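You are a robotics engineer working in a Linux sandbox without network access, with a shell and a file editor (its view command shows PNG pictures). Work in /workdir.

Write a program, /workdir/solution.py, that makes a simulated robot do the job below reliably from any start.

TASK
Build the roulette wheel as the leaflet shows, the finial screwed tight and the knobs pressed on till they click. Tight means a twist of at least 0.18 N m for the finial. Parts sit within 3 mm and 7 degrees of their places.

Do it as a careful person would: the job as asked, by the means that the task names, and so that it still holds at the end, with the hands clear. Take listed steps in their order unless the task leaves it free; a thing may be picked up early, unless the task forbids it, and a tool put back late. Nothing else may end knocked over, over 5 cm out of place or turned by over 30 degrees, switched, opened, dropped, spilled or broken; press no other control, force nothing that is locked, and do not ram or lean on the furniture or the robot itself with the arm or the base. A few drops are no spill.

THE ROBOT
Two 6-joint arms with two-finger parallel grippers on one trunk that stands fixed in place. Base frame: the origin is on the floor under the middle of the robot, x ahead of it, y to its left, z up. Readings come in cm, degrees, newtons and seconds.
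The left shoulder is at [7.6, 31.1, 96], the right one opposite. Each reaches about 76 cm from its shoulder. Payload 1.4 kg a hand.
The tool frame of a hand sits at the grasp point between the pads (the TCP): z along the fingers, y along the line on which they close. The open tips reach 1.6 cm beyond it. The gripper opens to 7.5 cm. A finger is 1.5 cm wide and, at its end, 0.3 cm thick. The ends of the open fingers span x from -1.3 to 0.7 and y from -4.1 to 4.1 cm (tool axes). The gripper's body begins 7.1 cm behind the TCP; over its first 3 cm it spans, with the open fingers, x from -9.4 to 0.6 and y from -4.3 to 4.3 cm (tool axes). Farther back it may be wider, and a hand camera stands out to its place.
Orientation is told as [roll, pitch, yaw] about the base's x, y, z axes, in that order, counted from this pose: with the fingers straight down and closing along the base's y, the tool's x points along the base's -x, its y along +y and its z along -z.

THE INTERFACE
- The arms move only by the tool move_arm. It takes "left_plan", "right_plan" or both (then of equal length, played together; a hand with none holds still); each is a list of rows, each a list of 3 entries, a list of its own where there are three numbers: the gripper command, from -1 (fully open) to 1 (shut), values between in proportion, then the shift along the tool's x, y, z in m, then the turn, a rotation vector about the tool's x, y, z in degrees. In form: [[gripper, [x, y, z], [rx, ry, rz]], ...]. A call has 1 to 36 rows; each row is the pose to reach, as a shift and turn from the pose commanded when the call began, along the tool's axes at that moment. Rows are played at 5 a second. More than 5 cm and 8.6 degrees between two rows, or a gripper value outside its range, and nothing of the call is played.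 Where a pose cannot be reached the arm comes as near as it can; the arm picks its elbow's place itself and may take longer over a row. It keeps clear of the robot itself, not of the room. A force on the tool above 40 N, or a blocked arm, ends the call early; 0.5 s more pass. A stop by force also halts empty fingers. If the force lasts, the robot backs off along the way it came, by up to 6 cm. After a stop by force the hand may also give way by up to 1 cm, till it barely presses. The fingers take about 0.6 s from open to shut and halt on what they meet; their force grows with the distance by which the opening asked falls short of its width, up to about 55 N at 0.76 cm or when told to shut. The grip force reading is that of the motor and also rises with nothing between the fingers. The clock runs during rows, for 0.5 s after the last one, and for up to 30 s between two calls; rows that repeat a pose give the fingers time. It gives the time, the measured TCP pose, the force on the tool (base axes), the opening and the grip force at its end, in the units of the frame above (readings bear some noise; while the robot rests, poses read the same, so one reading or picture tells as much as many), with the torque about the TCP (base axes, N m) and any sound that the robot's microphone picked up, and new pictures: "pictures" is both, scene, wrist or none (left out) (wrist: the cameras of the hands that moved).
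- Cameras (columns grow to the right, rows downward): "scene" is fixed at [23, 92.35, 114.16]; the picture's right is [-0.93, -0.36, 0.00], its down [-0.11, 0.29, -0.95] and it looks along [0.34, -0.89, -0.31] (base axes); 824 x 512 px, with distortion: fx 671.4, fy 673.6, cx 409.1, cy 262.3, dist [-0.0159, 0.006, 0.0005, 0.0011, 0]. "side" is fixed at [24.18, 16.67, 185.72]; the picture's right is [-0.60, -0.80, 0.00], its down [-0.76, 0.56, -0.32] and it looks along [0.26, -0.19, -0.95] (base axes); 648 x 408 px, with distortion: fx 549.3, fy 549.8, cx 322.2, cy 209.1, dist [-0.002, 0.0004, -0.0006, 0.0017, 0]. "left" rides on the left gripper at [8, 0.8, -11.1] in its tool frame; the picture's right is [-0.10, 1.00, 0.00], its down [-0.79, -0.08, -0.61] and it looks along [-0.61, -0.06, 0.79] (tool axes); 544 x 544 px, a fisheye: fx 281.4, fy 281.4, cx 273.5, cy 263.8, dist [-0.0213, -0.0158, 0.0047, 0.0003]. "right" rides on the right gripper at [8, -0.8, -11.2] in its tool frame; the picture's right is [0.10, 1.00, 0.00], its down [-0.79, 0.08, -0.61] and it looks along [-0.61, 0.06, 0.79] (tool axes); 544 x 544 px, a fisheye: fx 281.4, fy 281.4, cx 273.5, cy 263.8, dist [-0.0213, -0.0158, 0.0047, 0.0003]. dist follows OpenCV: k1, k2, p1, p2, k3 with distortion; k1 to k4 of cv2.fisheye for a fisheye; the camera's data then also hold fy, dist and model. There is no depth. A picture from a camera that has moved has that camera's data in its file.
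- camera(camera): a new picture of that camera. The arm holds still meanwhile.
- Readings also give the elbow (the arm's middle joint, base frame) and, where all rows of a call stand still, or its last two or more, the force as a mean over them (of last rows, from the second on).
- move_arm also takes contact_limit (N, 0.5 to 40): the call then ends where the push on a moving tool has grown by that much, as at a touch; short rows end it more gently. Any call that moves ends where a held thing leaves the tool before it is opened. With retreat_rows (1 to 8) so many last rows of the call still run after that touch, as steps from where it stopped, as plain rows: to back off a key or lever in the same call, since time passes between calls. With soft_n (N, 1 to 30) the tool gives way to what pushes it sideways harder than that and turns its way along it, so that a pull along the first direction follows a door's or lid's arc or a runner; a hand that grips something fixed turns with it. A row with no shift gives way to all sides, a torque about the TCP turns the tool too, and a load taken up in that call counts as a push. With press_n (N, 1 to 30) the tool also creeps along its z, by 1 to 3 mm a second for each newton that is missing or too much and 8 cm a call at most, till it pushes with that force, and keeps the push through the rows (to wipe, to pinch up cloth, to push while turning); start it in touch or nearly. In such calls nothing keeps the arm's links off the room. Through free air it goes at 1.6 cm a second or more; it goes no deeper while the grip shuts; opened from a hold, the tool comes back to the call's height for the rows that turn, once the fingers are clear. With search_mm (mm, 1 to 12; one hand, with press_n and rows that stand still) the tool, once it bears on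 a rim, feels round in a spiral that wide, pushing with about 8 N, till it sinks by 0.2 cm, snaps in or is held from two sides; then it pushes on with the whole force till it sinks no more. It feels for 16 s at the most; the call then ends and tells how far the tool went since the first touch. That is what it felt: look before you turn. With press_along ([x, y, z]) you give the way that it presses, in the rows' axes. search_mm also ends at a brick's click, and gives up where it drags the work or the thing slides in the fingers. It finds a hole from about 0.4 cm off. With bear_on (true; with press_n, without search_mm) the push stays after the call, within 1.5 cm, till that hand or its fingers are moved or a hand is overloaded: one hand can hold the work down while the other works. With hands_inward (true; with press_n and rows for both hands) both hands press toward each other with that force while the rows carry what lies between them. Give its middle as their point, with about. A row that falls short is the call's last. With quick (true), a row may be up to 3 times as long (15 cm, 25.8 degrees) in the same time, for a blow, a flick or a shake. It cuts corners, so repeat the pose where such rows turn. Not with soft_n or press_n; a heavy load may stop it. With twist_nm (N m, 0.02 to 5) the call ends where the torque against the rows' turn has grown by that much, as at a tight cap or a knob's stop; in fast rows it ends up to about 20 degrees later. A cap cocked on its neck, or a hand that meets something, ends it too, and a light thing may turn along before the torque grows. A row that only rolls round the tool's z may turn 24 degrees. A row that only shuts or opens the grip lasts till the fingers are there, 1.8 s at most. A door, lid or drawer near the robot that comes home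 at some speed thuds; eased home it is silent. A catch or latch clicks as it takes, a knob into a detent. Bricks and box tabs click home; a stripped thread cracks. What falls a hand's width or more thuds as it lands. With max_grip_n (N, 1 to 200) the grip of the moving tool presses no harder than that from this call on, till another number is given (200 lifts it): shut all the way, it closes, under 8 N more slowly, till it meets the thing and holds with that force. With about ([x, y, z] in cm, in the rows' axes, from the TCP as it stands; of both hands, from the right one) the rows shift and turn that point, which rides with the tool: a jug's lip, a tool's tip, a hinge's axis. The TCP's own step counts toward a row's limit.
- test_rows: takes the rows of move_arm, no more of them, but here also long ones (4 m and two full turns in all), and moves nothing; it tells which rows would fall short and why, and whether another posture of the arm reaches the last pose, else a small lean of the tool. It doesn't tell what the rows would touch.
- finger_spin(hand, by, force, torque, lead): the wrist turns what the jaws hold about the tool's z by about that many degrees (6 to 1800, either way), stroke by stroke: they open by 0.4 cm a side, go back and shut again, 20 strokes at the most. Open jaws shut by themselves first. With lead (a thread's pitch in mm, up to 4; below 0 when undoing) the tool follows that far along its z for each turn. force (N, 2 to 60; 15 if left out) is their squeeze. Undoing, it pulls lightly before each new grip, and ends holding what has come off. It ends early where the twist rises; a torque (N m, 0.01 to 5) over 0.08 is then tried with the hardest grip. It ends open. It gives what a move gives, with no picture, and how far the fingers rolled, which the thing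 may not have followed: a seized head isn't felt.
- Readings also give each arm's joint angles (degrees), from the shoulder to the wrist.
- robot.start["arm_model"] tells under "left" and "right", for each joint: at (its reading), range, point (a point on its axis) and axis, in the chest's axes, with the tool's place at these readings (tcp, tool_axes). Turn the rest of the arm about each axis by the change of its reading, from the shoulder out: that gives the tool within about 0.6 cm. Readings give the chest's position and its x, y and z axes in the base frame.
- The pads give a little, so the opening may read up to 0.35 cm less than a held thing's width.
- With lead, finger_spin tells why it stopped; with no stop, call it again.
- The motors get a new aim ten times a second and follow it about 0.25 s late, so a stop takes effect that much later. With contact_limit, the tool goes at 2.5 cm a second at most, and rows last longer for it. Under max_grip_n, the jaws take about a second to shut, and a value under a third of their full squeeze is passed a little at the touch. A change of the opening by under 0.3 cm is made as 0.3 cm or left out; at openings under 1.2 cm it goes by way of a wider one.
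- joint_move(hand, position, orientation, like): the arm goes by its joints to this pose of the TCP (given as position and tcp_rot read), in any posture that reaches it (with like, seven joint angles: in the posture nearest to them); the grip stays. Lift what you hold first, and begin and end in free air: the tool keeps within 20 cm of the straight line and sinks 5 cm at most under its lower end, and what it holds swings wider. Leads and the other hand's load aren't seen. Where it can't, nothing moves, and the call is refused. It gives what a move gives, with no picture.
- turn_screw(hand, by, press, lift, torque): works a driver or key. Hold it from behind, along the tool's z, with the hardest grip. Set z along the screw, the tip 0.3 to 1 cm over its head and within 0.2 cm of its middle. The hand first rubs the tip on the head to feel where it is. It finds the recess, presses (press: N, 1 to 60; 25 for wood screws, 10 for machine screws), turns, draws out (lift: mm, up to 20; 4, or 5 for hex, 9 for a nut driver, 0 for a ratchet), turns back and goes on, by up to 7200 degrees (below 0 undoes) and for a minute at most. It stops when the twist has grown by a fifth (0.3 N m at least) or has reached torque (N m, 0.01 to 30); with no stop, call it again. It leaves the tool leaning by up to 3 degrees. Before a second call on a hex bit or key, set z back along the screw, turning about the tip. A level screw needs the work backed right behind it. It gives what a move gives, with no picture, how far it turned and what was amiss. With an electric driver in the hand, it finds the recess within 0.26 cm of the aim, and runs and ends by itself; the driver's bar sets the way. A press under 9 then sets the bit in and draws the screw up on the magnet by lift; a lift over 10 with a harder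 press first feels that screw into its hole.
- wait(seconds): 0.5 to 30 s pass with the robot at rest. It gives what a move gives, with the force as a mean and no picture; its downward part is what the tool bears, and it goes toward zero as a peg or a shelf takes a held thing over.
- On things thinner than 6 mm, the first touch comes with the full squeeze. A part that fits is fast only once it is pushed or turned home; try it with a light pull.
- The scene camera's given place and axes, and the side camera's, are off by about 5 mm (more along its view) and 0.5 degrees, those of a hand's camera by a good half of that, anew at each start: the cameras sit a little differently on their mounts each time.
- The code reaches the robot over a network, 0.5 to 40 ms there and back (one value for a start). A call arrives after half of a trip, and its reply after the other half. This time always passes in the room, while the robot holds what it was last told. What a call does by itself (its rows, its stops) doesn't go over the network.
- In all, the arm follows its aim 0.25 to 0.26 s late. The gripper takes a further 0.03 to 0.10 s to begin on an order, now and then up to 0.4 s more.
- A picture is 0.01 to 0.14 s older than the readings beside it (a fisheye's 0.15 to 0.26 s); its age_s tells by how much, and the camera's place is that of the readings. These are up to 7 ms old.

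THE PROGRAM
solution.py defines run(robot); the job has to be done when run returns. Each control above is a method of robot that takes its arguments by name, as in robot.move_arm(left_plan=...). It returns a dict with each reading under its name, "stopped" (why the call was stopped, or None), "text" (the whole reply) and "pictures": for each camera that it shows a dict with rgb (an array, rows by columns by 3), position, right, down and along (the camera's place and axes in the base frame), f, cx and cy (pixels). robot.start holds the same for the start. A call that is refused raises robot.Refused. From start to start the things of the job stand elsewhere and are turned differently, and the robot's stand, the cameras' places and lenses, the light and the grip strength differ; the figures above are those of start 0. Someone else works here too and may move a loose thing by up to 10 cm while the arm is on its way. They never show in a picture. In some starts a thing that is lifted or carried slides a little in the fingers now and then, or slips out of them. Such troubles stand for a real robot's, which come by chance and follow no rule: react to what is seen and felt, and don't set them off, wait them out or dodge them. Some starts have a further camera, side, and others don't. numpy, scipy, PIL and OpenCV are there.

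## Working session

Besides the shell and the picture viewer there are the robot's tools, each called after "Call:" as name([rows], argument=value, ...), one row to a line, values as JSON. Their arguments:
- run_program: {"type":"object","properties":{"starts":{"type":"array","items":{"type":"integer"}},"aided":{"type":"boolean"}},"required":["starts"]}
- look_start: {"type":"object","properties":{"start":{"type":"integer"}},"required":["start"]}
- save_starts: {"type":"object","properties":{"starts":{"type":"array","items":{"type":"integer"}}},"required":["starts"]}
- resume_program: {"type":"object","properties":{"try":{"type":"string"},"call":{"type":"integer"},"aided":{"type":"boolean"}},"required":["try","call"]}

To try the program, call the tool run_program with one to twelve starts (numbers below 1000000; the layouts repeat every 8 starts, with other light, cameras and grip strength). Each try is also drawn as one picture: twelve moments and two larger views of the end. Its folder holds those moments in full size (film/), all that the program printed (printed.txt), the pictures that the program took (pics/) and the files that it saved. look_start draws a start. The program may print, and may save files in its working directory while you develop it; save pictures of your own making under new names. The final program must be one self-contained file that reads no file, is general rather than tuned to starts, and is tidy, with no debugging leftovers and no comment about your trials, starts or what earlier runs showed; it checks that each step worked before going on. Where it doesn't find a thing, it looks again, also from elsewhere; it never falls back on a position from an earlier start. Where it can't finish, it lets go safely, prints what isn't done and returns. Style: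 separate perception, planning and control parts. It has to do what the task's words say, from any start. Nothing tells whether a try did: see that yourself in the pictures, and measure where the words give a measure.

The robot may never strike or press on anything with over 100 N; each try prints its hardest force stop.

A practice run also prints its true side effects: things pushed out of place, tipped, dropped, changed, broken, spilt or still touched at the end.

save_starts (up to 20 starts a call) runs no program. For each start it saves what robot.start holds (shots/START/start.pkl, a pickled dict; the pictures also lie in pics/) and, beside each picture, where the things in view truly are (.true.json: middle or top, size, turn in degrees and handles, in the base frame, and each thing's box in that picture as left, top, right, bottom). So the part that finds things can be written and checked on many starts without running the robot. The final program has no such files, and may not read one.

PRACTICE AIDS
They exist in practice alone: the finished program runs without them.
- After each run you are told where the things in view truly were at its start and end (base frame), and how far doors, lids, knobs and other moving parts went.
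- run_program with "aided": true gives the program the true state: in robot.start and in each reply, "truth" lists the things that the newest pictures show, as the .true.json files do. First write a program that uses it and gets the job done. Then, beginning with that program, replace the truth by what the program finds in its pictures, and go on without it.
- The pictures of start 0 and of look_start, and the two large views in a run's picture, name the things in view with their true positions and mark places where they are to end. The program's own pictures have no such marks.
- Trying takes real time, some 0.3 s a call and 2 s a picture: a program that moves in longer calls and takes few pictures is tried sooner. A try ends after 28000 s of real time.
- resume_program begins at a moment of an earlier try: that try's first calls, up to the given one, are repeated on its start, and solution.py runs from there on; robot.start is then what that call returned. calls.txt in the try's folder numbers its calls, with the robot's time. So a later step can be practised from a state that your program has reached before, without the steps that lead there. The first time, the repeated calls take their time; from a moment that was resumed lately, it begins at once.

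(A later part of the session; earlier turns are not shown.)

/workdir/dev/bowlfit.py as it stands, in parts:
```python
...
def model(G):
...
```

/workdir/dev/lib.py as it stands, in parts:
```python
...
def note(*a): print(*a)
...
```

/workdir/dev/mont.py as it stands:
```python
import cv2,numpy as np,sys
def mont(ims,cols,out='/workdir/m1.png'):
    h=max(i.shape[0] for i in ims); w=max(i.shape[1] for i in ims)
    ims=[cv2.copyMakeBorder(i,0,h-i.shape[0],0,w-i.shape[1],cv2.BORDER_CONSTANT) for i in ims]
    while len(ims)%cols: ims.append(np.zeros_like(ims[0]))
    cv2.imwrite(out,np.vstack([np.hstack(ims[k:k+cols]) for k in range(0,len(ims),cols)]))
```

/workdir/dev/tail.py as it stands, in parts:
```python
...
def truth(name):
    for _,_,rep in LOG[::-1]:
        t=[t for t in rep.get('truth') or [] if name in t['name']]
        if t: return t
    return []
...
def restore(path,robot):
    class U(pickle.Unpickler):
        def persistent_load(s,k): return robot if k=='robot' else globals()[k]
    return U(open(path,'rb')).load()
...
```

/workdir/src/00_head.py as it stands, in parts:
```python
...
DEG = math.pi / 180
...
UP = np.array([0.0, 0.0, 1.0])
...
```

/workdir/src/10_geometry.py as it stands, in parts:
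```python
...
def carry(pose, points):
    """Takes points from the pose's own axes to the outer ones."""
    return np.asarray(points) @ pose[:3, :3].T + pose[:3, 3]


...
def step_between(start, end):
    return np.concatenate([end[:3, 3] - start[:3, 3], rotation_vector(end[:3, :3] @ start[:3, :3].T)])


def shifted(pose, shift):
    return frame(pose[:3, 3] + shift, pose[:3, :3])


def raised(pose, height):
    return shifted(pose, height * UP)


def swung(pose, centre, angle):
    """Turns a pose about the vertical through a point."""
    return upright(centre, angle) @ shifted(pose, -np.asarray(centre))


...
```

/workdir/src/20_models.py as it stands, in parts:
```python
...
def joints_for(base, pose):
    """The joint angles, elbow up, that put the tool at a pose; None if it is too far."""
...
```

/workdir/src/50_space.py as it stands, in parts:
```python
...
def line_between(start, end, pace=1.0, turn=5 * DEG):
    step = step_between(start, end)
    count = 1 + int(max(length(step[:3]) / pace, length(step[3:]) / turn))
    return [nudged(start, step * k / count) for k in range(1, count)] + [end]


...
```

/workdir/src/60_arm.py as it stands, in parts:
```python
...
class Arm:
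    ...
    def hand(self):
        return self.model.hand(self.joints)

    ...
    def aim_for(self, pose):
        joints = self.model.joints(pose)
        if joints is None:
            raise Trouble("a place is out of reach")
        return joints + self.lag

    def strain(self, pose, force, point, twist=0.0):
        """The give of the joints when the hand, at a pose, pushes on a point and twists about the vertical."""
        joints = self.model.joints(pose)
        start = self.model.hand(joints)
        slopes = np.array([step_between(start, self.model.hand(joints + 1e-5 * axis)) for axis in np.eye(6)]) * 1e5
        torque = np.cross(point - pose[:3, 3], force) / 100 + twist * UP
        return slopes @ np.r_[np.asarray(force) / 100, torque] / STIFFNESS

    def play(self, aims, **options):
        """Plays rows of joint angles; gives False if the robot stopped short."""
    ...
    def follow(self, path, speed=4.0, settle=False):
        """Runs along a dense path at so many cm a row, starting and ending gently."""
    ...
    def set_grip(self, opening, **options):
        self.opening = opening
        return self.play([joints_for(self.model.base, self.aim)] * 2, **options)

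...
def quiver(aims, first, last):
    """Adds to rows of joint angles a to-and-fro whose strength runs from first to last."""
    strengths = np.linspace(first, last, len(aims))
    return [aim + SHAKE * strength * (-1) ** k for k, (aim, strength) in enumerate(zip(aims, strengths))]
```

```bash
cd /workdir; cat src/35_calibration* src/50_space* src/52_grasps* src/55_views*
```

```text
# ---- where the hands truly are -------------------------------------------------------

class ArmModel:
    """Turns an arm's readings into the true pose of its hand and camera, and back."""

    # Joint offsets, joint gains, sag of three joints, three link lengths, tool shift, base shift.
    DEVIATIONS = np.concatenate([[3 * DEG] * 6, [0.007] * 6, [0.6 * DEG] * 3, [0.008] * 3, [0.1] * 3, [0.2] * 3])

    def __init__(self, base, mount):
        self.base, self.mount = base, mount
        self.errors = np.zeros(len(self.DEVIATIONS))

    def hand(self, joints, errors=None):
        offsets, gains, sag, stretch, tool, base = np.split(self.errors if errors is None else errors,
                                                            (6, 12, 15, 18, 21))
        true = joints + offsets + gains * joints
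        true[1:4] += sag * (math.sin(joints[1]), math.cos(joints[1] + joints[2]), math.cos(joints[1:4].sum()))
        *points, axes = arm_points(self.base + base, true)
        return frame(points[-1] + stretch @ np.diff(points, axis=0) + axes @ (HAND_OFFSET + tool), axes)

    def joints(self, pose):
        """The readings at which the hand is truly at a pose; None if it is out of reach."""
        wanted = joints = joints_for(self.base, pose)
        for _ in range(3):
            reached = None if joints is None else joints_for(self.base, self.hand(joints))
            if reached is None:
                return None
            joints = joints + wanted - reached
        return joints

    def sight_fingers(self, shots):
        """Finds the camera's true place on the hand from pictures of the fingers."""
        doubt = spread(0.35, 0.35, 0.25 * DEG, 0.25 * DEG)
        prior = np.linalg.inv(doubt)
        matches = [locate(View(shot.picture, self.mount), FingerLines(shot.gap), np.eye(4), doubt) for shot in shots]
        matches = [match for match in matches if match.score > 0.55]
        if not matches:
            raise Trouble("a hand camera does not show its fingers")
        steps = np.array([step_between(np.eye(4), match.pose) for match in matches])
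        usual = np.argsort(np.linalg.norm(steps - np.median(steps, axis=0), axis=1))[:max(1, len(steps) * 4 // 5)]
        total = prior + sum(matches[k].information for k in usual)
        step = np.linalg.solve(total, sum((matches[k].information + prior) @ steps[k] for k in usual))
        self.mount = inverse(nudged(np.eye(4), step)) @ self.mount


@dataclass
class Shot:
    """A picture with the readings beside it."""
    model: ArmModel
    picture: dict
    joints: np.ndarray
    gap: float

    def view(self):
        hand = self.model.hand(self.joints)
        view = View(self.picture, hand @ self.model.mount)
        view.hand, view.blockers = hand, [(fingers(self.gap), hand, 0.08), (PLATE, np.eye(4), 0.5)]
        return view


class Sighting:
    """The bowl as one shot shows it, relative to the hand."""

    NOISE = spread(0.06, 0.04, 0.12 * DEG, 0.16 * DEG)

    def __init__(self, shot, view, match):
        self.model, self.joints = shot.model, shot.joints
        self.hand_in_bowl = inverse(match.pose) @ view.hand
        to_hand = np.eye(6)
        to_hand[:3, 3:] = np.cross(np.eye(3), view.hand[:3, 3] - match.pose[:3, 3]).T
        own = np.linalg.inv(match.information / 5 + np.linalg.inv(spread(3, 3, 0.2, 0.2)))
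        self.weight = np.linalg.inv(np.linalg.cholesky(to_hand @ own @ to_hand.T + self.NOISE))
        self.bowl = match.pose


@dataclass
class Calibration:
    errors: dict
    bowls: list
    misfits: list
    cost: float


def calibrate(sightings, stands):
    """Fits the arms' errors so that the bowl stands still and level.

    stands numbers, for each sighting, the place where the bowl then stood. Gives the errors
    of each arm, the bowl's pose at each stand, and how badly each sighting fits.
    """
    models = list(dict.fromkeys(sighting.model for sighting in sightings))
    size, deviations = len(ArmModel.DEVIATIONS), ArmModel.DEVIATIONS
    first = [sightings[stands.index(stand)].bowl for stand in range(max(stands) + 1)]
    values = np.concatenate([model.errors / deviations for model in models]
                            + [[*bowl[:2, 3], yaw_of(bowl)] for bowl in first] + [[first[0][2, 3]]])
    free = size * len(models)
    prior = np.where(np.arange(len(values)) < free, 1.0, 1e-6)

    def misfit(sighting, own):
        hand = sighting.model.hand(sighting.joints, own[:size] * deviations)
        x, y, yaw, height = own[size:]
        seen = yaw_of(sighting.bowl)
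        bowl = upright((x, y, height), seen + wrapped(yaw - seen, 90 * DEG))
        return sighting.weight @ step_between(hand, bowl @ sighting.hand_in_bowl)

    for attempt in range(4):
        normal, pull, misfits = np.diag(prior), -prior * values * (prior == 1), []
        for sighting, stand in zip(sightings, stands):
            used = np.r_[size * models.index(sighting.model) + np.arange(size), free + 3 * stand + np.arange(3), -1]
            errors = misfit(sighting, values[used])
            slopes = np.array([misfit(sighting, values[used] + 1e-4 * axis) - errors for axis in np.eye(len(used))]) * 1e4
            weight = 1 / (1 + errors @ errors / 25) if attempt else 1
            normal[np.ix_(used, used)] += weight * slopes @ slopes.T
            pull[used] -= weight * slopes @ errors
            misfits.append(length(errors))
        values = values + np.linalg.solve(normal, pull)
    bowls = [upright((x, y, values[-1]), yaw) for x, y, yaw in values[free:-1].reshape(-1, 3)]
    errors = {model: values[size * k:size * (k + 1)] * deviations for k, model in enumerate(models)}
    cost = values[:free] @ values[:free] + 25 * np.log1p(np.square(misfits) / 25).sum()
    return Calibration(errors, bowls, misfits, cost)


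def calibrate_allowing_a_move(sightings):
    """As calibrate; if the sightings disagree, the bowl may have been moved between two of them."""
    count = len(sightings)
    still = calibrate(sightings, [0] * count)
    if max(still.misfits) < 6:
        return still
    moved = [calibrate(sightings, [0] * first + [1] * (count - first)) for first in range(1, count)]
    return min([still] + moved, key=lambda result: result.cost + 20 * len(result.bowls))


# ---- finding the bowl ----------------------------------------------------------------

def spot_bowl(view):
    """Seeks the bowl's light ring anywhere in a view, at any depth; gives its rough pose."""
    half, pace = 150, 0.012
    steps = np.arange(-half, half + 1) * pace
    rays = np.dstack([*np.meshgrid(steps, steps), -np.ones((len(steps),) * 2)])
    points = view.eye + 30 * rays
    seen = view.shows(points[::3, ::3].reshape(-1, 3)).reshape(points[::3, ::3].shape[:2]).astype(np.uint8)
    seen = cv2.erode(cv2.resize(seen, rays.shape[:2]), np.ones((5, 5), np.uint8))
    tones, level = (sample(image, view.project(points), cv2.INTER_LINEAR) for image in view.tones)
    warmth = cv2.GaussianBlur((tones[..., 0] + 0.7 * tones[..., 2]) / (level + 10), (0, 0), 1)
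    slopes = [cv2.Sobel(warmth, cv2.CV_32F, *order, scale=1 / 8) for order in ((1, 0), (0, 1))]
    slopes = [part * seen / (np.hypot(*slopes) + 0.04) for part in slopes]
    best = (0.0, None)
    for depth in np.geomspace(17, 48, 28):
        inner, outer = 9.37 / (depth + 0.45) / pace, 12.66 / depth / pace
        x, y = np.meshgrid(*[np.arange(-int(outer) - 3, int(outer) + 4, dtype=np.float32)] * 2)
        radius = np.hypot(x, y) + 1e-6
        rings = (np.exp(-(radius - inner) ** 2 / 3) / inner - np.exp(-(radius - outer) ** 2 / 3) / outer) / (38 * radius)
        score = sum(cv2.filter2D(part, -1, (rings * axis).astype(np.float32), borderType=cv2.BORDER_CONSTANT)
                    for part, axis in zip(slopes, (x, y)))
        at = np.unravel_index(score.argmax(), score.shape)
        if score[at] > best[0]:
            best = (score[at], upright(view.eye + depth * rays[at] - 4.03 * UP))
    return best


def fit_bowl(view, expected, doubt, blockers=(), yaw_known=True):
    """Fits the bowl by its rings first and then by its slots."""
    rough = search(view, BOWL_RINGS, expected, doubt, blockers)
    pose = refine(view, BOWL_RINGS, rough.pose, doubt, blockers, expected, (10, 5, 3)).pose
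    turns = np.arange(-6, 7, 1.5) if yaw_known else np.arange(-45, 45, 1.5)
    outlines = [Outline(view, BOWL_SLOTS, pose @ upright((0, 0, 0), turn * DEG), blockers) for turn in turns]
    pose = max(outlines, key=lambda outline: outline.best_shift(2)[1] if len(outline) else 0).pose
    return refine(view, BOWL, pose, doubt, blockers, reaches=(4, 2.5, 2))


def sight_bowl(shot, expected=None):
    """The bowl in a shot of an arm whose errors are not yet known; None if it does not show well."""
    view, doubt = shot.view(), spread(1.5, 1.5, 4 * DEG, 0.5)
    for pose in [expected, None][expected is None:]:
        pose = spot_bowl(view)[1] if pose is None else pose
        match = fit_bowl(view, pose, doubt, yaw_known=False) if pose is not None else Match(pose)
        distance = length(view.eye - match.pose[:3, 3]) if match.score else np.inf
        if match.score > 0.75 and match.share > 0.3 and distance < 60 and tilt_of(match.pose) < 11 * DEG:
            return Sighting(shot, view, match)
    return None
# ======================================================================================
# Planning
# ======================================================================================

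def hand_yaw(pose):
    return heading(pose[:3, 1]) - math.pi / 2


def arc_between(base, start, end):
    """Poses from start to end round an arm's base; a load that is upright at both ends stays so."""
    def polar(pose):
        out = pose[:3, 3] - base
        swing = heading(out - pose[:3, :3] @ HAND_OFFSET)
        yaw = swing + wrapped(hand_yaw(pose) - swing)
        return np.array([heading(out), length(out[:2]), out[2], yaw]), rot_z(-yaw) @ pose[:3, :3]

    (first, first_axes), (last, last_axes) = polar(start), polar(end)
    tipping, change = rotation_vector(last_axes @ first_axes.T), last - first
    travel = length([change[0] * max(first[1], last[1]), change[1], change[2]])
    count = 1 + int(max(travel / 1.5, math.hypot(change[3], length(tipping)) / (6 * DEG)))
    poses = []
    for part in np.arange(1, count + 1) / count:
        swing, out, up, yaw = first + part * change
        poses.append(frame(base + out * direction(swing) + up * UP, rot_z(yaw) @ rotation(part * tipping) @ first_axes))
    return poses


def line_between(start, end, pace=1.0, turn=5 * DEG):
    step = step_between(start, end)
    count = 1 + int(max(length(step[:3]) / pace, length(step[3:]) / turn))
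    return [nudged(start, step * k / count) for k in range(1, count)] + [end]


@dataclass
class Space:
    """What one arm has to keep clear of: the table, placed shapes and the other arm's balls."""
    model: ArmModel
    table: float
    obstacles: list
    other_arm: np.ndarray

    def balls(self, joints, gap):
        hand = hand_balls(round(gap, 1))
        return np.vstack([np.c_[carry(self.model.hand(joints), hand[:, :3]), hand[:, 3]],
                          arm_balls(self.model.base, joints)])

    def room(self, pose, gap, load=None, reserve=0.0):
        """The least clearance with the hand at a pose; load is (shape, its pose in the hand)."""
        joints = self.model.joints(pose)
        if joints is None or (joints < JOINT_LOW + reserve).any() or (joints > JOINT_HIGH - reserve).any():
            return -np.inf
        if joints[2] < JOINT_LOW[2] + 3 * reserve:
            return -np.inf
        balls = self.balls(joints, gap)
        if load:
            corners = carry(pose @ load[1], load[0].corners)
            balls = np.vstack([balls, np.c_[corners, np.zeros(len(corners))]])
        centres, radii = balls[:, :3], balls[:, 3]
        least = min(3.0, (centres[:, 2] - radii).min() - self.table, self.plate_room(pose, joints, gap, load))
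        for shape, place, margin in self.obstacles:
            if length(place[:3, 3] - pose[:3, 3]) < shape.extent + 22:
                local = localise(place, centres)
                near = np.linalg.norm(local, axis=1) - radii < shape.extent + least + margin
                if near.any():
                    least = min(least, (shape.distance(local[near]) - radii[near]).min() - margin)
        large = radii > 1
        gaps = np.linalg.norm(centres[large, None] - self.other_arm[:, :3], axis=2) - self.other_arm[:, 3]
        return min(least, (gaps - radii[large, None]).min())

    def plate_room(self, pose, joints, gap, load):
        """The robot holds off from its own shoulder plate, going by its readings and by open fingers."""
        if pose[0, 3] > 34:
            return np.inf
        rooms = [(PLATE.distance(carry(place, hand[:, :3])) - hand[:, 3]).min() - 0.5 for place, hand in
                 ((pose, hand_balls(round(gap, 1))), (tool_pose(self.model.base, joints), hand_balls(OPEN)))]
        if load:
            rooms.append(PLATE.distance(carry(pose @ load[1], load[0].corners)).min())
        return min(rooms)

    def route(self, start, end, gap, load=None):
        """A way that rises, swings over and comes down, no higher than it has to."""
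        rooms = [self.room(pose, gap, load) for pose in (start, end)]
        if rooms[1] == -np.inf:
            raise Trouble("a place is out of reach")

        def free(path, wanted):
            """Near an end that is itself tight, a way may be about as tight."""
            return all(self.room(pose, gap, load) >= min(wanted, *(
                max(room, -3) - 0.25 + 0.25 * apart(pose, tight) for tight, room in zip((start, end), rooms)))
                for pose in path[::-1])

        for wanted in (1.5, 0.8, 0.3):
            ups, downs = ([next((path for path in self.climbs(pose, rise) if free(path, wanted)), None)
                           for rise in (0, 2, 4, 7, 11, 16)] for pose in (start, end))
            pairs = [(up, down) for up in ups for down in downs if up and down]
            for up, down in sorted(pairs, key=lambda pair: pair[0][-1][2, 3] + pair[1][-1][2, 3]):
                over = arc_between(self.model.base, up[-1], down[-1])
                if free(over[::5], wanted) and free(over, wanted):
                    return up[1:] + over + down[-2::-1]
        raise Trouble("there is no free way for the arm")

    def climbs(self, pose, rise):
        """Ways up from a pose: straight, or drawing in or leaning out where the wrist has no more play."""
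        if not rise:
            yield [pose]
            return
        out = direction(heading(pose[:3, 3] - self.model.base))
        for shift, lean in ((0, 0), (-3, 0), (3, 0), (0, 10), (-6, 10), (0, 22)):
            first = raised(pose, min(rise, 2))
            top = nudged(pose, np.r_[rise * UP + shift * out, lean * DEG * np.cross(out, UP)])
            yield [pose] + line_between(pose, first) + line_between(first, top)
# ---- how to hold a part ----------------------------------------------------------------

def grasp_pose(kind, place, yaw, lean):
    """The hand round a part that stands upright at a place."""
    along = 0.3 * np.clip(lean / (30 * DEG), -1, 1)
    axes = hand_axes(yaw, lean)
    height = kind.tip_height + (FINGER_FRONT - abs(along)) * abs(math.sin(lean))
    return frame(place[:3, 3] + height * UP - axes @ (along, 0, FINGER_TIP), axes)


LEANS = np.array([10, 5, 15, 0, 20, 25, -5, 30, -10, 35, -15, 40, -20, 45, -25, 50, -30, 55]) * DEG


@dataclass
class Grasp:
    yaw: float
    lean: float
    cost: float


def grasp_cost(space, kind, place, yaw, lean, rise):
    """What it costs to hold a part at a place so, and to lift it by rise; infinite if it cannot be done."""
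    pose = grasp_pose(kind, place, yaw, lean)
    if space.room(pose, kind.opening, reserve=3 * DEG) < 0 or space.room(raised(pose, rise), kind.opening, reserve=2 * DEG) < 0:
        return np.inf
    joints = space.model.joints(pose)
    cramped = np.maximum(0, 1 - np.minimum(joints - JOINT_LOW, JOINT_HIGH - joints) / np.array([10, 10, 35, 8, 15, 15]) / DEG)
    eye, middle = carry(raised(pose, 1.5), space.model.mount[:3, 3]), place[None, :3, 3] + kind.tip_height * UP
    hidden = PLATE.cuts(middle, eye, 1.2)[0]
    return (abs(lean - 10 * DEG) / (20 * DEG)) ** 1.5 + 0.3 * joints[5] ** 2 + 2 * cramped @ cramped + 3 * hidden


def best_grasp(space, kind, place, lean, rise, turns=None):
    turns = kind.grip_turns if turns is None else turns
    bearing = heading(place[:3, 3] - space.model.base)
    yaws = [yaw_of(place) + turn for turn in turns] or bearing + np.arange(-120, 121, 15) * DEG
    return min((Grasp(yaw, lean, grasp_cost(space, kind, place, yaw, lean, rise)) for yaw in yaws),
               key=lambda grasp: grasp.cost)
# ---- where to look from ----------------------------------------------------------------

def polar_pose(base, swing, reach, height, yaw=0.0, lean=0.0):
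    """A hand pose by its bearing and distance from an arm's base; yaw counts from that bearing."""
    return frame(base + reach * direction(swing) + height * UP, hand_axes(swing + yaw, lean))


def survey_poses(base):
    """High poses from which one hand's camera sees its half of the table."""
    inward = -np.sign(base[1])
    return [polar_pose(base, inward * swing * DEG, reach, height, inward * yaw * DEG, lean * DEG)
            for swing, reach, height, yaw, lean in
            ((-40, 32, 2, 0, 3), (-5, 42, 4, 0, 15), (0, 25, 0, 0, 0), (38, 42, 2, -10, 12), (48, 32, 0, -45, 0))]


def calibration_poses(space, shot, bowl, count):
    """Postures, as unlike each other as can be, from which the camera sees much of the bowl."""
    base, random = space.model.base, np.random.default_rng(0)
    ring = carry(bowl, [slot[:3, 3] for slot in SLOTS])
    far = length((bowl[:3, 3] - base)[:2])
    view, found = View(shot.picture, None), []
    for _ in range(1500):
        pose = polar_pose(base, heading(bowl[:3, 3] - base) + random.uniform(-0.8, 0.8), random.uniform(20, min(far + 6, 60)),
                          bowl[2, 3] - base[2] + random.uniform(16, 25), random.uniform(-1.2, 1.2), random.uniform(-0.2, 0.8))
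        view.pose, view.blockers = pose @ space.model.mount, [(fingers(OPEN), pose, 0), (PLATE, np.eye(4), 0)]
        distance = length(view.eye - bowl[:3, 3])
        if distance < 46 and view.eye[2] - bowl[2, 3] > 0.55 * distance and view.shows(ring).sum() >= 6:
            if space.room(pose, OPEN, reserve=8 * DEG) > 2.5:
                found.append((distance, pose))
    found = [pose for _, pose in sorted(found, key=lambda item: item[0])[:max(20, len(found) // 2)]]
    joints = np.array([space.model.joints(pose) for pose in found]).reshape(-1, 6) * (1, 1.5, 1.5, 1, 1.3, 0.6)
    chosen = [0] if found else []
    while 0 < len(chosen) < min(count, len(found)):
        chosen.append(np.linalg.norm(joints[:, None] - joints[chosen], axis=2).min(axis=1).argmax())
    return sorted((found[k] for k in chosen), key=hand_yaw)
```

```bash
cd /workdir; cat src/60_arm* src/70_cell*; cat dev/build.sh dev/tail.py dev/exp.py dev/exp2.py
```

```text
# ======================================================================================
# Control
# ======================================================================================

STIFFNESS = np.array([80, 80, 80, 10, 10, 10.0])
SHAKE = np.array([0.6, 1.7, -1.5, 0.9, 0.6, 0.5]) * DEG


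def reading_of(reply, side):
    turn = Rotation.from_euler("xyz", reply[side + "_tcp_rot"], degrees=True).as_matrix()
    return frame(reply[side + "_position"], turn @ HAND_DOWN)


def camera_of(picture):
    left, _, right = np.linalg.svd(np.array([picture["right"], picture["down"], picture["along"]], float).T)
    return frame(picture["position"], left @ right)


class Arm:
    """Moves one hand to true poses. Friction in the joints is shaken out by a fading quiver."""

    def __init__(self, robot, side):
        self.robot, self.side, self.reply = robot, side, robot.start
        self.aim = reading_of(self.reply, side)
        base = np.array(self.reply["chest position"], float) + (6, 30 if side == "left" else -30, 0)
        self.model = ArmModel(base, inverse(self.aim) @ camera_of(self.reply["pictures"][side]))
        self.opening = OPEN
        self.lag = np.zeros(6)
        self.load = None

    @property
    def joints(self):
        return joints_for(self.model.base, reading_of(self.reply, self.side))

    @property
    def hand(self):
        return self.model.hand(self.joints)

    @property
    def gap(self):
        return self.reply[self.side + "_finger_gap"]

    @property
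    def force(self):
        return np.array(self.reply.get(self.side + "_mean force", self.reply[self.side + "_force"]))

    def aim_for(self, pose):
        joints = self.model.joints(pose)
        if joints is None:
            raise Trouble("a place is out of reach")
        return joints + self.lag

    def strain(self, pose, force, point, twist=0.0):
        """The give of the joints when the hand, at a pose, pushes on a point and twists about the vertical."""
        joints = self.model.joints(pose)
        start = self.model.hand(joints)
        slopes = np.array([step_between(start, self.model.hand(joints + 1e-5 * axis)) for axis in np.eye(6)]) * 1e5
        torque = np.cross(point - pose[:3, 3], force) / 100 + twist * UP
        return slopes @ np.r_[np.asarray(force) / 100, torque] / STIFFNESS

    def play(self, aims, **options):
        """Plays rows of joint angles; gives False if the robot stopped short."""
        poses = [self.aim]
        for joints in aims:
            poses += line_between(poses[-1], tool_pose(self.model.base, joints), 4.9, 8.4 * DEG)
        for first in range(1, len(poses), 36):
            batch = poses[first:first + 36]
            steps = [inverse(self.aim) @ pose for pose in batch]
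            rows = [[1 - 2 * self.opening / OPEN, (step[:3, 3] / 100).tolist(),
                     (rotation_vector(step[:3, :3]) / DEG).tolist()] for step in steps]
            self.reply = self.robot.move_arm(**{self.side + "_plan": rows}, **options)
            self.aim = batch[-1]
            if self.reply["stopped"]:
                self.aim = tool_pose(self.model.base, self.joints + self.lag)
                return False
        return True

    def follow(self, path, speed=4.0, settle=False):
        """Runs along a dense path at so many cm a row, starting and ending gently."""
        aims = np.array([joints_for(self.model.base, self.aim)] + [self.aim_for(pose) for pose in path])
        poses = [self.hand] + path
        steps = [step_between(a, b) for a, b in zip(poses, poses[1:])]
        rows = np.cumsum([0] + [max(length(step[:3]) / speed, length(step[3:]) / (7.5 * DEG), 1e-6) for step in steps])
        count = math.ceil(rows[-1]) + 1
        paces = np.minimum(1, 0.5 * np.minimum(np.arange(1, count + 1), np.arange(count, 0, -1)))
        times = np.cumsum(paces) / paces.sum() * rows[-1]
        aims = list(np.array([np.interp(times, rows, column) for column in aims.T]).T)
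        done = self.play(aims + (quiver([aims[-1]] * 10, 1.0, 0.0) if settle else [aims[-1]]))
        if done and settle:
            self.lag = aims[-1] - self.joints
        return done

    def settle(self, pose, within=0.05):
        """Brings the hand, in free air, exactly to a nearby pose."""
        for _ in range(3):
            if not self.follow(line_between(self.hand, pose), 1.5, settle=True):
                return False
            if length(self.hand[:3, 3] - pose[:3, 3]) < within:
                break
        return True

    def set_grip(self, opening, **options):
        self.opening = opening
        return self.play([joints_for(self.model.base, self.aim)] * 2, **options)

    def shoot(self):
        picture = self.robot.camera(camera=self.side)["pictures"][self.side]
        return Shot(self.model, picture, self.joints, self.gap)


def quiver(aims, first, last):
    """Adds to rows of joint angles a to-and-fro whose strength runs from first to last."""
    strengths = np.linspace(first, last, len(aims))
    return [aim + SHAKE * strength * (-1) ** k for k, (aim, strength) in enumerate(zip(aims, strengths))]
@dataclass(eq=False)
class Thing:
    kind: Kind
    pose: np.ndarray


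class Cell:
    """The two arms and what is known of the table and the things on it."""

    def __init__(self, robot):
        self.robot = robot
        self.arms = [Arm(robot, side) for side in SIDES]
        self.table, self.bowl, self.things = -np.inf, None, []
        self.overview = []

    def other(self, arm):
        return self.arms[1 - self.arms.index(arm)]

    def space(self, arm, close=(), floor=0.0):
        other = self.other(arm)
        balls = Space(other.model, 0, [], None).balls(other.joints, other.gap)
        balls[:, 3] += 1
        obstacles = [(thing.kind.shape, thing.pose, 0.0 if thing in close else 0.4) for thing in self.things]
        return Space(arm.model, self.table + floor, obstacles, balls[balls[:, 3] > 1.3])

    def go(self, arm, pose, floor=0.0, settle=True):
        path = self.space(arm, floor=floor).route(arm.hand, pose, max(arm.gap, arm.opening), arm.load)
        return arm.follow(path, 3.0 if arm.load else 4.5, settle)

    def park(self, arm, floor=0.0):
        outward = np.sign(arm.model.base[1])
        self.go(arm, polar_pose(arm.model.base, outward * 40 * DEG, 27, 3, 0, 5 * DEG), floor, settle=False)

    def survey(self):
        """Looks over the table with both hands and learns the arms' errors from the bowl."""
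        shots = []
        for arm in self.arms:
            for pose, opening in zip(survey_poses(arm.model.base), itertools.cycle((OPEN, 5.5, 3.5))):
                arm.opening = opening
                self.go(arm, pose)
                shots.append(arm.shoot())
            arm.opening = OPEN
            self.park(arm)
            arm.model.sight_fingers([shot for shot in shots if shot.model is arm.model])
        self.overview = list(shots)
        sightings = [sighting for sighting in map(sight_bowl, shots) if sighting]
        if not sightings:
            raise Trouble("the bowl is nowhere to be seen")
        self.learn(sightings)
        for arm in self.arms:
            for pose in calibration_poses(self.space(arm, floor=11), shots[0], self.bowl.pose, 6):
                self.go(arm, pose, floor=11)
                shot = arm.shoot()
                self.overview.append(shot)
                sightings += filter(None, [sight_bowl(shot, self.bowl.pose)])
            self.park(arm, floor=11)
        self.learn(sightings)

    def learn(self, sightings):
        result = calibrate_allowing_a_move(sightings)
        for model, errors in result.errors.items():
            model.errors = errors
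        self.bowl = Thing(A_BOWL, result.bowls[-1])
        self.table, self.things = self.bowl.pose[2, 3], [self.bowl]
        note("learn", len(sightings), result.cost, np.round(result.misfits, 1), self.bowl.pose[:3, 3], yaw_of(self.bowl.pose) / DEG, len(result.bowls))
#!/bin/bash
# usage: build.sh < main code   (dev build)
cd /workdir; (for f in src/*.py; do cat $f; echo; echo; done; cat dev/tail.py; cat) > solution.py; python -m py_compile solution.py

# ---------------- dev harness ----------------
import pickle, os, time, traceback, copy
np.set_printoptions(precision=2,suppress=True,linewidth=200)
LOG=[]; NOTES=[]; T0=time.time()
def note(*a):
    s=' '.join(('%.2f'%x if isinstance(x,float) else str(x)) for x in a); NOTES.append('[%d %.0fs] '%(len(LOG),time.time()-T0)+s)
    with open('notes.txt','a') as f: f.write(NOTES[-1]+'\n')
class Recorder:
    def __init__(s,robot): s._r=robot; s.start=robot.start; s.Refused=robot.Refused
    def __getattr__(s,name):
        if name.startswith('_'): raise AttributeError(name)
        f=getattr(s._r,name)
        def call(**kw):
            try: rep=f(**kw)
            except s.Refused as e: note('REFUSED',e,[np.r_[np.array(r[1])*100,r[2]] for r in (kw.get('right_plan') or kw.get('left_plan') or [])[:7]]); raise
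            LOG.append((name,kw,{k:v for k,v in rep.items() if k not in('scene','side','left','right')}))
            if rep.get('stopped'): note('STOPPED',name,rep['stopped'])
            return rep
        return call
def truth(name):
    for _,_,rep in LOG[::-1]:
        t=[t for t in rep.get('truth') or [] if name in t['name']]
        if t: return t
    return []
class Pick(pickle.Pickler):
    def persistent_id(s,o):
        if isinstance(o,Recorder): return 'robot'
        return NAMED.get(id(o))
NAMED={}
def checkpoint(name,obj):
    NAMED.update({id(v):k for k,v in globals().items() if isinstance(v,(Shape,Lathe,Convex,type)) or type(v).__name__=='Kind'})
    NAMED.pop(id(type),None)
    for k in [k for k,v in NAMED.items() if isinstance(globals()[v],type) and globals()[v].__module__!=__name__]: NAMED.pop(k)
    with open('ck_%s.pkl'%name,'wb') as f: Pick(f).dump(obj)
    note('checkpoint',name,'call',len(LOG))
def restore(path,robot):
    class U(pickle.Unpickler):
        def persistent_load(s,k): return robot if k=='robot' else globals()[k]
    return U(open(path,'rb')).load()
def run(robot):
    r=Recorder(robot)
    try: main(r)
    except Exception: note(traceback.format_exc()); print(traceback.format_exc()[-600:])
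    finally: pickle.dump((robot.start,LOG),open('log.pkl','wb'))
# experiment helpers
KINDS={'bearing':A_BEARING,'rotor':A_ROTOR,'turret':A_TURRET,'cross':A_CROSS,'deflector':A_DEFLECTOR,'finial':A_FINIAL,'knob':A_KNOB}
def tpose(t): return upright([*t['centre'][:2],t['foot_top_z'][0]],t['yaw']*DEG)
def seed(c,run):
    c.bowl.kind=A_BOWL
    st,log=pickle.load(open(f'../{run}/log.pkl','rb')); T=st['truth']; b=tpose([t for t in T if 'bowl' in t['name']][0])
    b=upright(b[:3,3],yaw_of(c.bowl.pose)+wrapped(yaw_of(b)-yaw_of(c.bowl.pose),90*DEG)); c.fix=c.bowl.pose@inverse(b)
    for t in T:
        for k,K in KINDS.items():
            if k in t['name'].split()[-1]: c.things.append(Thing(K,c.fix@tpose(t)))
    d=[t.pose for t in c.things if t.kind is A_DEFLECTOR]; m=np.mean([p[:3,3] for p in d],0); m[2]=c.table
    c.things.append(Thing(A_TRAY,upright(m,yaw_of(d[0]))))
def of(c,K): return [t for t in c.things if t.kind is K]
SHOTS=[]
def shoot(arm,tag):
    s=arm.shoot(); SHOTS.append((tag,arm.side,s.picture,s.joints,s.gap,LOG[-1][2].get('truth'))); pickle.dump(SHOTS,open('shots.pkl','wb')); return s.view()
def tr(c,name,near):
    L=truth(name)
    if not L: return None
    t=min(L,key=lambda t:length(carry(c.fix,t['centre'])-near)); return t['centre'],t['yaw'],t['tilt'],t['foot_top_z']
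def xpick(c,arm,t,yaw,lean):
    K=t.kind; arm.opening=K.opening; top=K.shape.corners[:,2].max()-K.tip_height
    for h,d in((min(top,2)+3,.5),(min(top,2)+.5,.2)):
        g=raised(grasp_pose(K,t.pose,yaw,lean),h)
        if d>.3: c.go(arm,g)
        else: arm.settle(g)
        v=shoot(arm,'pre'+K.name); m=locate(v,K.shape,t.pose,spread(d,.12,.4*DEG,3*DEG)); note('see',K.name,m.score,m.share,step_between(t.pose,m.pose)*[1,1,1,57,57,57])
        if K.grip_turns: yaw+=wrapped(yaw_of(m.pose)-yaw_of(t.pose))
        t.pose=upright(m.pose[:3,3],yaw_of(m.pose))
    arm.settle(grasp_pose(K,t.pose,yaw,lean)); shoot(arm,'at'+K.name); arm.set_grip(0); held=inverse(arm.hand)@t.pose
    note('closed',arm.gap,arm.reply[arm.side+'_grasp_force'],arm.force)
    held=xheld(arm,K,held,'closed'); c.things.remove(t)
    arm.follow(line_between(arm.hand,raised(arm.hand,3)),1.5,True); held=xheld(arm,K,held,'lifted'); arm.load=(K.shape,held); note('force',arm.force,tr(c,K.name,arm.hand[:3,3]))
    return held
def xheld(arm,K,held,tag,v=None):
    v=v or shoot(arm,tag+K.name); e=v.hand@held; m=locate(v,K.shape,e,spread_in(v.hand[:3,:3],[.1,.1,.1,1*DEG,2*DEG,1*DEG])); new=inverse(v.hand)@m.pose
    note('held',tag,m.score,m.share,new[:3,3],step_between(held,new)*[1,1,1,57,57,57]); return new
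def xbowl(c,v,bl=()):
    m=fit_bowl(v,c.bowl.pose,spread(.3,.2,.4*DEG,1*DEG),bl); note('bowl',m.score,m.share,step_between(c.bowl.pose,m.pose)*[1,1,1,57,57,57]); return m.pose
def descend(arm,pose,depth,n=10,s=(.8,.5)):
    arm.play(quiver([arm.aim_for(raised(pose,-depth*k/n)) for k in range(1,n+1)],*s)+quiver([arm.aim_for(raised(pose,-depth))]*5,s[1],0))
    return arm.hand[:3,3]-pose[:3,3]
def close_poses(c,arm,t,n,lift=(2.5,6),aimh=1.0,rng=np.random.default_rng(1)):
    sp=c.space(arm); base=arm.model.base; out=[]
    top=t.kind.shape.corners[:,2].max()
    for _ in range(1500):
        yaw=heading(t.pose[:3,3]-base)+rng.uniform(-1.9,1.9); lean=rng.uniform(-.4,.8)
        P=frame(t.pose[:3,3]+(top+rng.uniform(*lift))*UP+np.r_[rng.normal(size=2)*1.0,0]-direction(yaw)*rng.uniform(0,3)*(1+lean),hand_axes(yaw,lean))
        if sp.room(P,OPEN,reserve=4*DEG)<.8: continue
        eye=carry(P,arm.model.mount[:3,3])
        if PLATE.cuts(t.pose[None,:3,3],eye,1.5)[0]: continue
        out.append((P,unit(eye-t.pose[:3,3])))
        if len(out)>60: break
    if not out: return []
    D=np.array([d for _,d in out]); ch=[int(D[:,2].argmin())]
    while len(ch)<min(n,len(out)): ch.append(np.linalg.norm(D[:,None]-D[ch],axis=2).min(1).argmax())
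    return sorted([out[k][0] for k in ch],key=hand_yaw)
def begin(robot):
    k='18' if robot.start['truth'] and [t for t in robot.start['truth'] if 'bowl' in t['name']][0]['centre'][0]<40 else '24'
    c=restore(f'../012_start{k}/ck_survey.pkl',robot); seed(c,f'012_start{k}')
    for a in c.arms: a.aim=tool_pose(a.model.base,joints_for(a.model.base,a.aim))
    return c,k
def xplan(c,arm,t,target,close,rise=2):
    sp=c.space(arm,close=[t]+close); sp.obstacles=[o for o in sp.obstacles if o[1] is not t.pose]; best=(np.inf,)
    for lean in LEANS:
        a=best_grasp(sp,t.kind,t.pose,lean,2)
        if a.cost==np.inf: continue
        b=best_grasp(sp,t.kind,target,lean,rise,())
        if a.cost+b.cost<best[0]: best=(a.cost+b.cost,a,b)
    note('plan',t.kind.name,best[0],[(round(g.yaw/DEG),round(g.lean/DEG)) for g in best[1:]]); return best[1:]
def fuse(v,shape,pose,doubt,bl=(),tag=''):
    m=locate(v,shape,pose,doubt,bl); D=np.linalg.inv(np.linalg.inv(doubt)+m.information)
    note('see',tag,m.score,m.share,step_between(pose,m.pose)*[1,1,1,57,57,57],np.sqrt(np.diag(D))[:3]); return m.pose,D
DRIFT=spread(.03,.03,.1*DEG,.1*DEG)
def pick2(c,arm,t,g):
    K=t.kind; arm.opening=K.opening; top=K.shape.corners[:,2].max()-K.tip_height; yaw=g.yaw; D=spread(.6,.4,.4*DEG,3*DEG)
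    for i,h in enumerate((min(top,2)+3,min(top,2)+.5)):
        P=raised(grasp_pose(K,t.pose,yaw,g.lean),h)
        while c.space(arm).room(P,K.opening)==-np.inf: P=raised(P,-.5); note('lower')
        if i==0: c.go(arm,P)
        else: arm.settle(P)
        p,D=fuse(shoot(arm,'pre'+K.name),K.shape,t.pose,D+DRIFT,tag=K.name)
        if K.grip_turns: yaw+=wrapped(yaw_of(p)-yaw_of(t.pose))
        t.pose=upright(p[:3,3],yaw_of(p))
    arm.settle(grasp_pose(K,t.pose,yaw,g.lean)); p,D=fuse(shoot(arm,'at'+K.name),K.shape,t.pose,D+DRIFT,tag='at'); t.pose=upright(p[:3,3],yaw_of(p))
    arm.set_grip(0); held=inverse(arm.hand)@t.pose
    note('closed',arm.gap,arm.reply[arm.side+'_grasp_force'],arm.force)
    held=xheld(arm,K,held,'closed'); c.things.remove(t); P=raised(arm.hand,2); lag=arm.lag.copy()
    arm.settle(P); note('dlag',(arm.lag-lag)/DEG); held=xheld(arm,K,held,'lifted'); arm.load=(K.shape,held); note('force',arm.force,tr(c,K.name,arm.hand[:3,3]))
    return held
def over(held,place,yaw):
    """hand pose with the held part upright at place, hand yaw as given"""
    H=upright(place)@inverse(held); return swung(H,place,wrapped(yaw-hand_yaw(H)))
def push(arm,H,depth,tag,K,n=10,s=(.8,.5)):
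    d=descend(arm,H,depth,n,s); T=truth(K.name); note(tag,depth,d,arm.force,arm.gap,[(t['centre'],t['yaw'],t['tilt'],t['foot_top_z']) for t in T if length(np.array(t['centre'][:2])-H[:2,3])<8],[l for l in arm.reply['text'].split('\n') if 'sound' in l or 'heard' in l]); return d
def xrotor(c,v,bl):
    r=c.rotor; m=locate(v,ROTOR,r.pose,spread(.3,.2,.4*DEG,1*DEG),bl); note('rotor',m.score,m.share,step_between(r.pose,m.pose)*[1,1,1,57,57,57]); r.pose=upright(m.pose[:3,3]); return m.pose
def state(tag,arm):
    o=[]
    for n in('finial','rotor','cross','turret','bowl'):
        t=truth(n)[0]; o.append('%s %s y%.0f t%.0f'%(n[:3],t['centre'],t['yaw'],t['tilt']))
    note(tag,' | '.join(o),'F',arm.force,'T',arm.reply[arm.side+'_ft_torque'],arm.gap,[l for l in arm.reply['text'].split('\n') if 'sound' in l or 'hear' in l])
def pinned(arm,q,depth):
    return arm.aim_for(raised(q,-depth))
def xstage(c,arm,t,place):
    K=t.kind; a,b=xplan(c,arm,t,upright(place),[],2); held=pick2(c,arm,t,a)
    H=over(held,np.array(place),b.yaw); c.go(arm,raised(H,1.5)); push(arm,raised(H,1.5),1.9,'put',K); arm.set_grip(K.opening); arm.load=None; P=arm.hand@held; t.pose=upright(P[:3,3],yaw_of(P)); c.things.append(t); arm.settle(raised(arm.hand,3.5))
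def xholder(c,arm,helper,H,ctr,span):
    """best (pose, stroke start)"""
    me=Space(arm.model,0,[],None); sp=c.space(helper); sp.obstacles=[(s,p,-.3 if s is ROTOR else m) for s,p,m in sp.obstacles]; sp.other_arm=np.array([[0,0,0,0.]])
    sweeps={}
    for a in range(-120,121,15):
        P=swung(H,ctr,a*DEG); j=arm.model.joints(P)
        if j is not None and (j>JOINT_LOW+.07).all() and (j<JOINT_HIGH-.07).all(): sweeps[a]=me.balls(j,4.)
    b0=heading(helper.model.base-c.rotor.pose[:3,3]); best=(-9,)
    for dphi in range(-45,46,15):
      for dy in range(-45,46,15):
        for lean in range(15,56,10):
            p=c.rotor.pose[:3,3]+7.8*direction(b0+dphi*DEG)+1.35*UP; ax=hand_axes(b0+math.pi+dy*DEG,lean*DEG); P=frame(p-ax@(.55,0,1.65),ax)
            r=sp.room(raised(P,.6),0.,reserve=4*DEG)
            if r<.5: continue
            B=sp.balls(helper.model.joints(P),0.)
            cl={a:(np.linalg.norm(B[:,None,:3]-S[:,:3],axis=2)-B[:,3:]-S[:,3]).min() for a,S in sweeps.items()}
            for a in cl:
                if all(a-k in cl for k in range(0,span+1,15)):
                    s=min(cl[a-k] for k in range(0,span+1,15)); s=min(s,4)-.002*abs(a-span/2)-.01*lean
                    if s>best[0]: best=(s,P,a,(dphi,dy,lean))
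    note('holder',best[0],best[2:]); return best[1:3]
```

```bash
cd /workdir; sed -n '/^def main/,$p' solution.py; cat runs/027_start18/notes.txt | cut -c1-330 | tail -22; cat dev/lib.py | head -60
```

```text
def main(robot):
    c,H,held,z,a0,P=restore('../026_start18/ck_k7.pkl',robot); arm=c.arms[1]; left=c.arms[0]; left.reply=robot.start
    ctr=(H@held)[:3,3]; note(left.hand[:3,3]-P[:3,3])
    for F in(3,6,8):
        Q=shifted(P,(0,0,left.hand[2,3]-P[2,3])); q=left.aim_for(Q)+left.strain(Q,-F*UP,carry(Q,(.55,0,1.65)))
        q0=joints_for(left.model.base,left.aim); left.play(list(np.linspace(q0,q,4))[1:]+quiver([q]*4,.5,0)); state('hold',left); note(step_between(P,left.hand)*[1,1,1,57,57,57])
    arm.reply=left.reply; checkpoint('held',(c,H,held,z,a0,P))
    for x in range(3,64,3):
        G=raised(swung(H,ctr,(a0-x)*DEG),z); arm.play([arm.aim_for(G)]*3); state('turn %d'%x,arm); note('   lag',step_between(G,arm.hand)*[1,1,1,57,57,57],arm.reply['left_force'],[k for k in arm.reply if 'sound' in k or 'hear' in k])
    note(arm.reply['text'][-300:])
[17 107s]    lag [-0.01  0.23 -0.02  0.13 -0.01  1.74] [1.1, -0.5, 6.7] []
[18 108s] turn 45 fin [34.1, -30.3, 86.7] y74 t2 | rot [34.1, -30.5, 81.1] y129 t2 | cro [34.0, -30.3, 84.5] y133 t2 | tur [34.0, -30.4, 82.1] y43 t2 | bow [34.2, -30.6, 76.8] y-91 t0 F [-0.06  2.21  0.13] T [-0.18, -0.04, 0.24] 2.41 []
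[18 108s]    lag [-0.01  0.22 -0.02  0.31 -0.04  2.07] [0.8, 0.0, 7.4] []
[19 109s] turn 48 fin [34.1, -30.3, 86.7] y72 t2 | rot [34.1, -30.5, 81.1] y128 t2 | cro [34.0, -30.3, 84.5] y131 t2 | tur [34.0, -30.4, 82.1] y42 t2 | bow [34.2, -30.6, 76.8] y-91 t0 F [-0.75  1.55 -0.02] T [-0.14, -0.06, 0.22] 2.41 []
[19 109s]    lag [ 0.03  0.25 -0.02  0.1  -0.09  2.14] [1.4, -1.2, 7.6] []
[20 110s] turn 51 fin [34.1, -30.2, 86.7] y69 t2 | rot [34.1, -30.5, 81.1] y127 t2 | cro [34.0, -30.3, 84.5] y130 t2 | tur [34.0, -30.4, 82.1] y41 t2 | bow [34.2, -30.6, 76.8] y-91 t0 F [-0.06  1.05  0.36] T [-0.09, -0.07, 0.24] 2.41 []
[20 110s]    lag [ 0.04  0.26 -0.02  0.2  -0.11  2.26] [1.6, -0.5, 7.4] []
[21 110s] turn 54 fin [34.1, -30.2, 86.7] y67 t2 | rot [34.1, -30.5, 81.1] y126 t2 | cro [34.1, -30.3, 84.5] y128 t2 | tur [34.0, -30.4, 82.1] y39 t2 | bow [34.2, -30.6, 76.8] y-91 t0 F [-0.34  1.    0.51] T [-0.12, -0.05, 0.23] 2.41 []
[21 110s]    lag [ 0.05  0.27 -0.03  0.17 -0.2   2.46] [0.9, -0.2, 6.4] []
[22 111s] turn 57 fin [34.1, -30.2, 86.7] y63 t2 | rot [34.1, -30.5, 81.1] y122 t2 | cro [34.1, -30.3, 84.5] y125 t2 | tur [34.0, -30.4, 82.1] y36 t2 | bow [34.2, -30.6, 76.8] y-91 t0 F [-0.31  1.15  0.38] T [-0.12, -0.09, 0.15] 2.41 []
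[22 111s]    lag [ 0.06  0.25 -0.02  0.21 -0.22  1.58] [1.1, 0.3, 6.0] []
[23 112s] turn 60 fin [34.1, -30.2, 86.7] y59 t2 | rot [34.1, -30.5, 81.1] y119 t2 | cro [34.1, -30.3, 84.5] y122 t2 | tur [34.0, -30.4, 82.1] y32 t2 | bow [34.2, -30.6, 76.8] y-91 t0 F [-1.74  1.42  0.04] T [-0.19, -0.06, 0.14] 2.41 []
[23 112s]    lag [ 0.03  0.26 -0.02  0.37 -0.19  1.4 ] [0.9, 0.8, 5.8] []
[24 113s] turn 63 fin [34.1, -30.2, 86.7] y56 t2 | rot [34.1, -30.4, 81.1] y116 t2 | cro [34.0, -30.2, 84.5] y119 t2 | tur [34.0, -30.4, 82.1] y30 t2 | bow [34.2, -30.6, 76.8] y-91 t0 F [-1.1   1.44  0.37] T [-0.21, -0.07, 0.13] 2.41 []
[24 113s]    lag [ 0.02  0.27 -0.02  0.32 -0.14  1.3 ] [1.0, -0.3, 7.4] []
[24 113s] 
right_grasp_force: 53.5
right_joint angles: [-2.9, 9.6, 0.0, 119.3, 44.9, 92.8, 27.9]
right_elbow: [12.39, -30.28, 121.99]
right joints allow a turn about the tool's z of: [90.0, -160.0]
chest position: [-0.0, 0.03, 96.0]
chest axes: [[1.0, 0.0, 0.0001], [0.0, 1.0, -0.0001], [-0.0001, 0.0001, 1.0]]
"""loads src modules into one namespace for dev scripts"""
import glob,os,pickle,sys,time
for _f in sorted(glob.glob('/workdir/src/*.py')): exec(compile(open(_f).read(),_f,'exec'),globals())
np.set_printoptions(precision=2,suppress=True,linewidth=200)
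from mont import mont
def crop(view,P,r,size=400,matches=(),gamma=0.7):
    u=view.project(np.array(P,float)); h=2*r*281/length(view.eye-P); s=size/h
    M=np.array([[s,0,size/2-s*u[0]],[0,s,size/2-s*u[1]]])
    im=cv2.warpAffine((255*(view.rgb[:,:,::-1]/255.)**gamma).astype(np.uint8),M,(size,size),flags=cv2.INTER_CUBIC)
    for m in matches:
        if m.outline is None: continue
        px=view.project(carry(m.pose,m.outline.rows[:,:3])) @M[:,:2].T+M[:,2]
        for p,w in zip(px,m.weights): cv2.circle(im,tuple(np.round(p*8).astype(int)),12,(0,0,255) if w>.4 else (255,0,0),-1,cv2.LINE_AA,3)
        cv2.putText(im,'%.2f'%m.score,(2,14),0,.5,(255,255,255))
    return im
BASES={'left':np.array([6,30,96.]),'right':np.array([6,-30,96.])}
def read_pose_(rep,side): return frame(rep[side+'_position'],Rotation.from_euler('xyz',rep[side+'_tcp_rot'],degrees=True).as_matrix()@HAND_DOWN)
def cam_pose_(pic):
    u,_,vt=np.linalg.svd(np.array([pic['right'],pic['down'],pic['along']],float).T); return frame(pic['position'],u@vt)
def logpics(run,tag=None): return [e for e in pickle.load(open(f'/workdir/runs/{run}/log.pkl','rb')) if e['kind']=='pic' and (tag is None or e['tag']==tag)]
import traceback
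def note(*a): print(*a)
def load_ck(run,name,robot=None):
    class U(pickle.Unpickler):
        def persistent_load(s,k): return robot if k=='robot' else globals()[k]
    return U(open(f'/workdir/runs/{run}/ck_{name}.pkl','rb')).load()
def load_log(run): return pickle.load(open(f'/workdir/runs/{run}/log.pkl','rb'))
class ReplayEnd(Exception): pass
class Replay:
    class Refused(Exception): pass
    def __init__(s,run,at=0):
        s.start,s.log=load_log(run); s.i=at
    def __getattr__(s,name):
        if name.startswith('_'): raise AttributeError(name)
        def call(**kw):
            if s.i>=len(s.log) or s.log[s.i][0]!=name: raise ReplayEnd((s.i,name))
            s.i+=1; return s.log[s.i-1][2]
        return call
import json
KINDS={'bowl':A_BOWL,'bearing':A_BEARING,'rotor':A_ROTOR,'turret':A_TURRET,'cross':A_CROSS,'deflector':A_DEFLECTOR,'finial':A_FINIAL,'knob':A_KNOB}
def tpose(t): return upright([*t['centre'][:2],t['foot_top_z'][0]],t['yaw']*DEG)
def true_things(k):
    seen={}
    for f in glob.glob(f'/workdir/shots/{k}/pics/*.true.json')+glob.glob(f'/workdir/shots/{k}/*.true.json'):
        j=json.load(open(f)); j=j if isinstance(j,list) else [v for v in j.values() if isinstance(v,list)][0]
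        for t in j: seen[(t['name'],tuple(t['centre']))]=t
    T=[Thing(KINDS[t['name'].split()[-1]],tpose(t)) for t in seen.values()]
    d=[t.pose for t in T if t.kind is A_DEFLECTOR]; m=np.mean([p[:3,3] for p in d],0); m[2]=74
    return T+[Thing(A_TRAY,upright(m,yaw_of(d[0])))]
def ideal(side): return ArmModel(BASES[side],frame((8,.8 if side=='left' else -.8,-11.1)))
```

```bash
cd /workdir/dev; cat exp.py exp2.py - <<'E' | ./build.sh
def st2(tag,arm):
    f,r,x=(truth(n)[0] for n in('finial','rotor','cross'))
    note(tag,'fin y%.0f z%.1f t%.0f rot y%.0f t%.0f rel %.0f'%(f['yaw'],f['centre'][2],f['tilt'],r['yaw'],r['tilt'],(f['yaw']-r['yaw'])%360),'T',arm.reply[arm.side+'_ft_torque'][2],'L',arm.reply['left_force'],[(k,arm.reply[k]) for k in arm.reply if 'sound' in k or 'hear' in k])
def main(robot):
    c,H,held,z,a0,P=restore('../026_start18/ck_k7.pkl',robot); arm=c.arms[1]; left=c.arms[0]; left.reply=robot.start
    ctr=(H@held)[:3,3]; Q=shifted(P,(0,0,left.hand[2,3]-P[2,3])); tip=carry(Q,(.55,0,1.65))
    for F in(4,9,15):
        q=left.aim_for(Q)+left.strain(Q,-F*UP,tip)
        q0=joints_for(left.model.base,left.aim); left.play(list(np.linspace(q0,q,4))[1:]+quiver([q]*4,.5,0)); st2('hold',left); note(step_between(Q,left.hand)*[1,1,1,57,57,57])
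    arm.reply=left.reply
    for x in range(5,71,5):
        G=raised(swung(H,ctr,(a0-x)*DEG),z); arm.play([arm.aim_for(G)]*3); st2('turn %d'%x,arm); left.reply=arm.reply; note('   lag',step_between(G,arm.hand)[5]*57,step_between(Q,left.hand)[:3])
    arm.set_grip(4.0); st2('open',arm)
    q0=joints_for(left.model.base,left.aim); left.play(list(np.linspace(q0,left.aim_for(Q),5))[1:]); left.follow(line_between(left.hand,raised(Q,4)),1.5); st2('free',left)
    note(left.reply['text'][:300]); note([k for k in left.reply])
E
```

```text
(no output)
```

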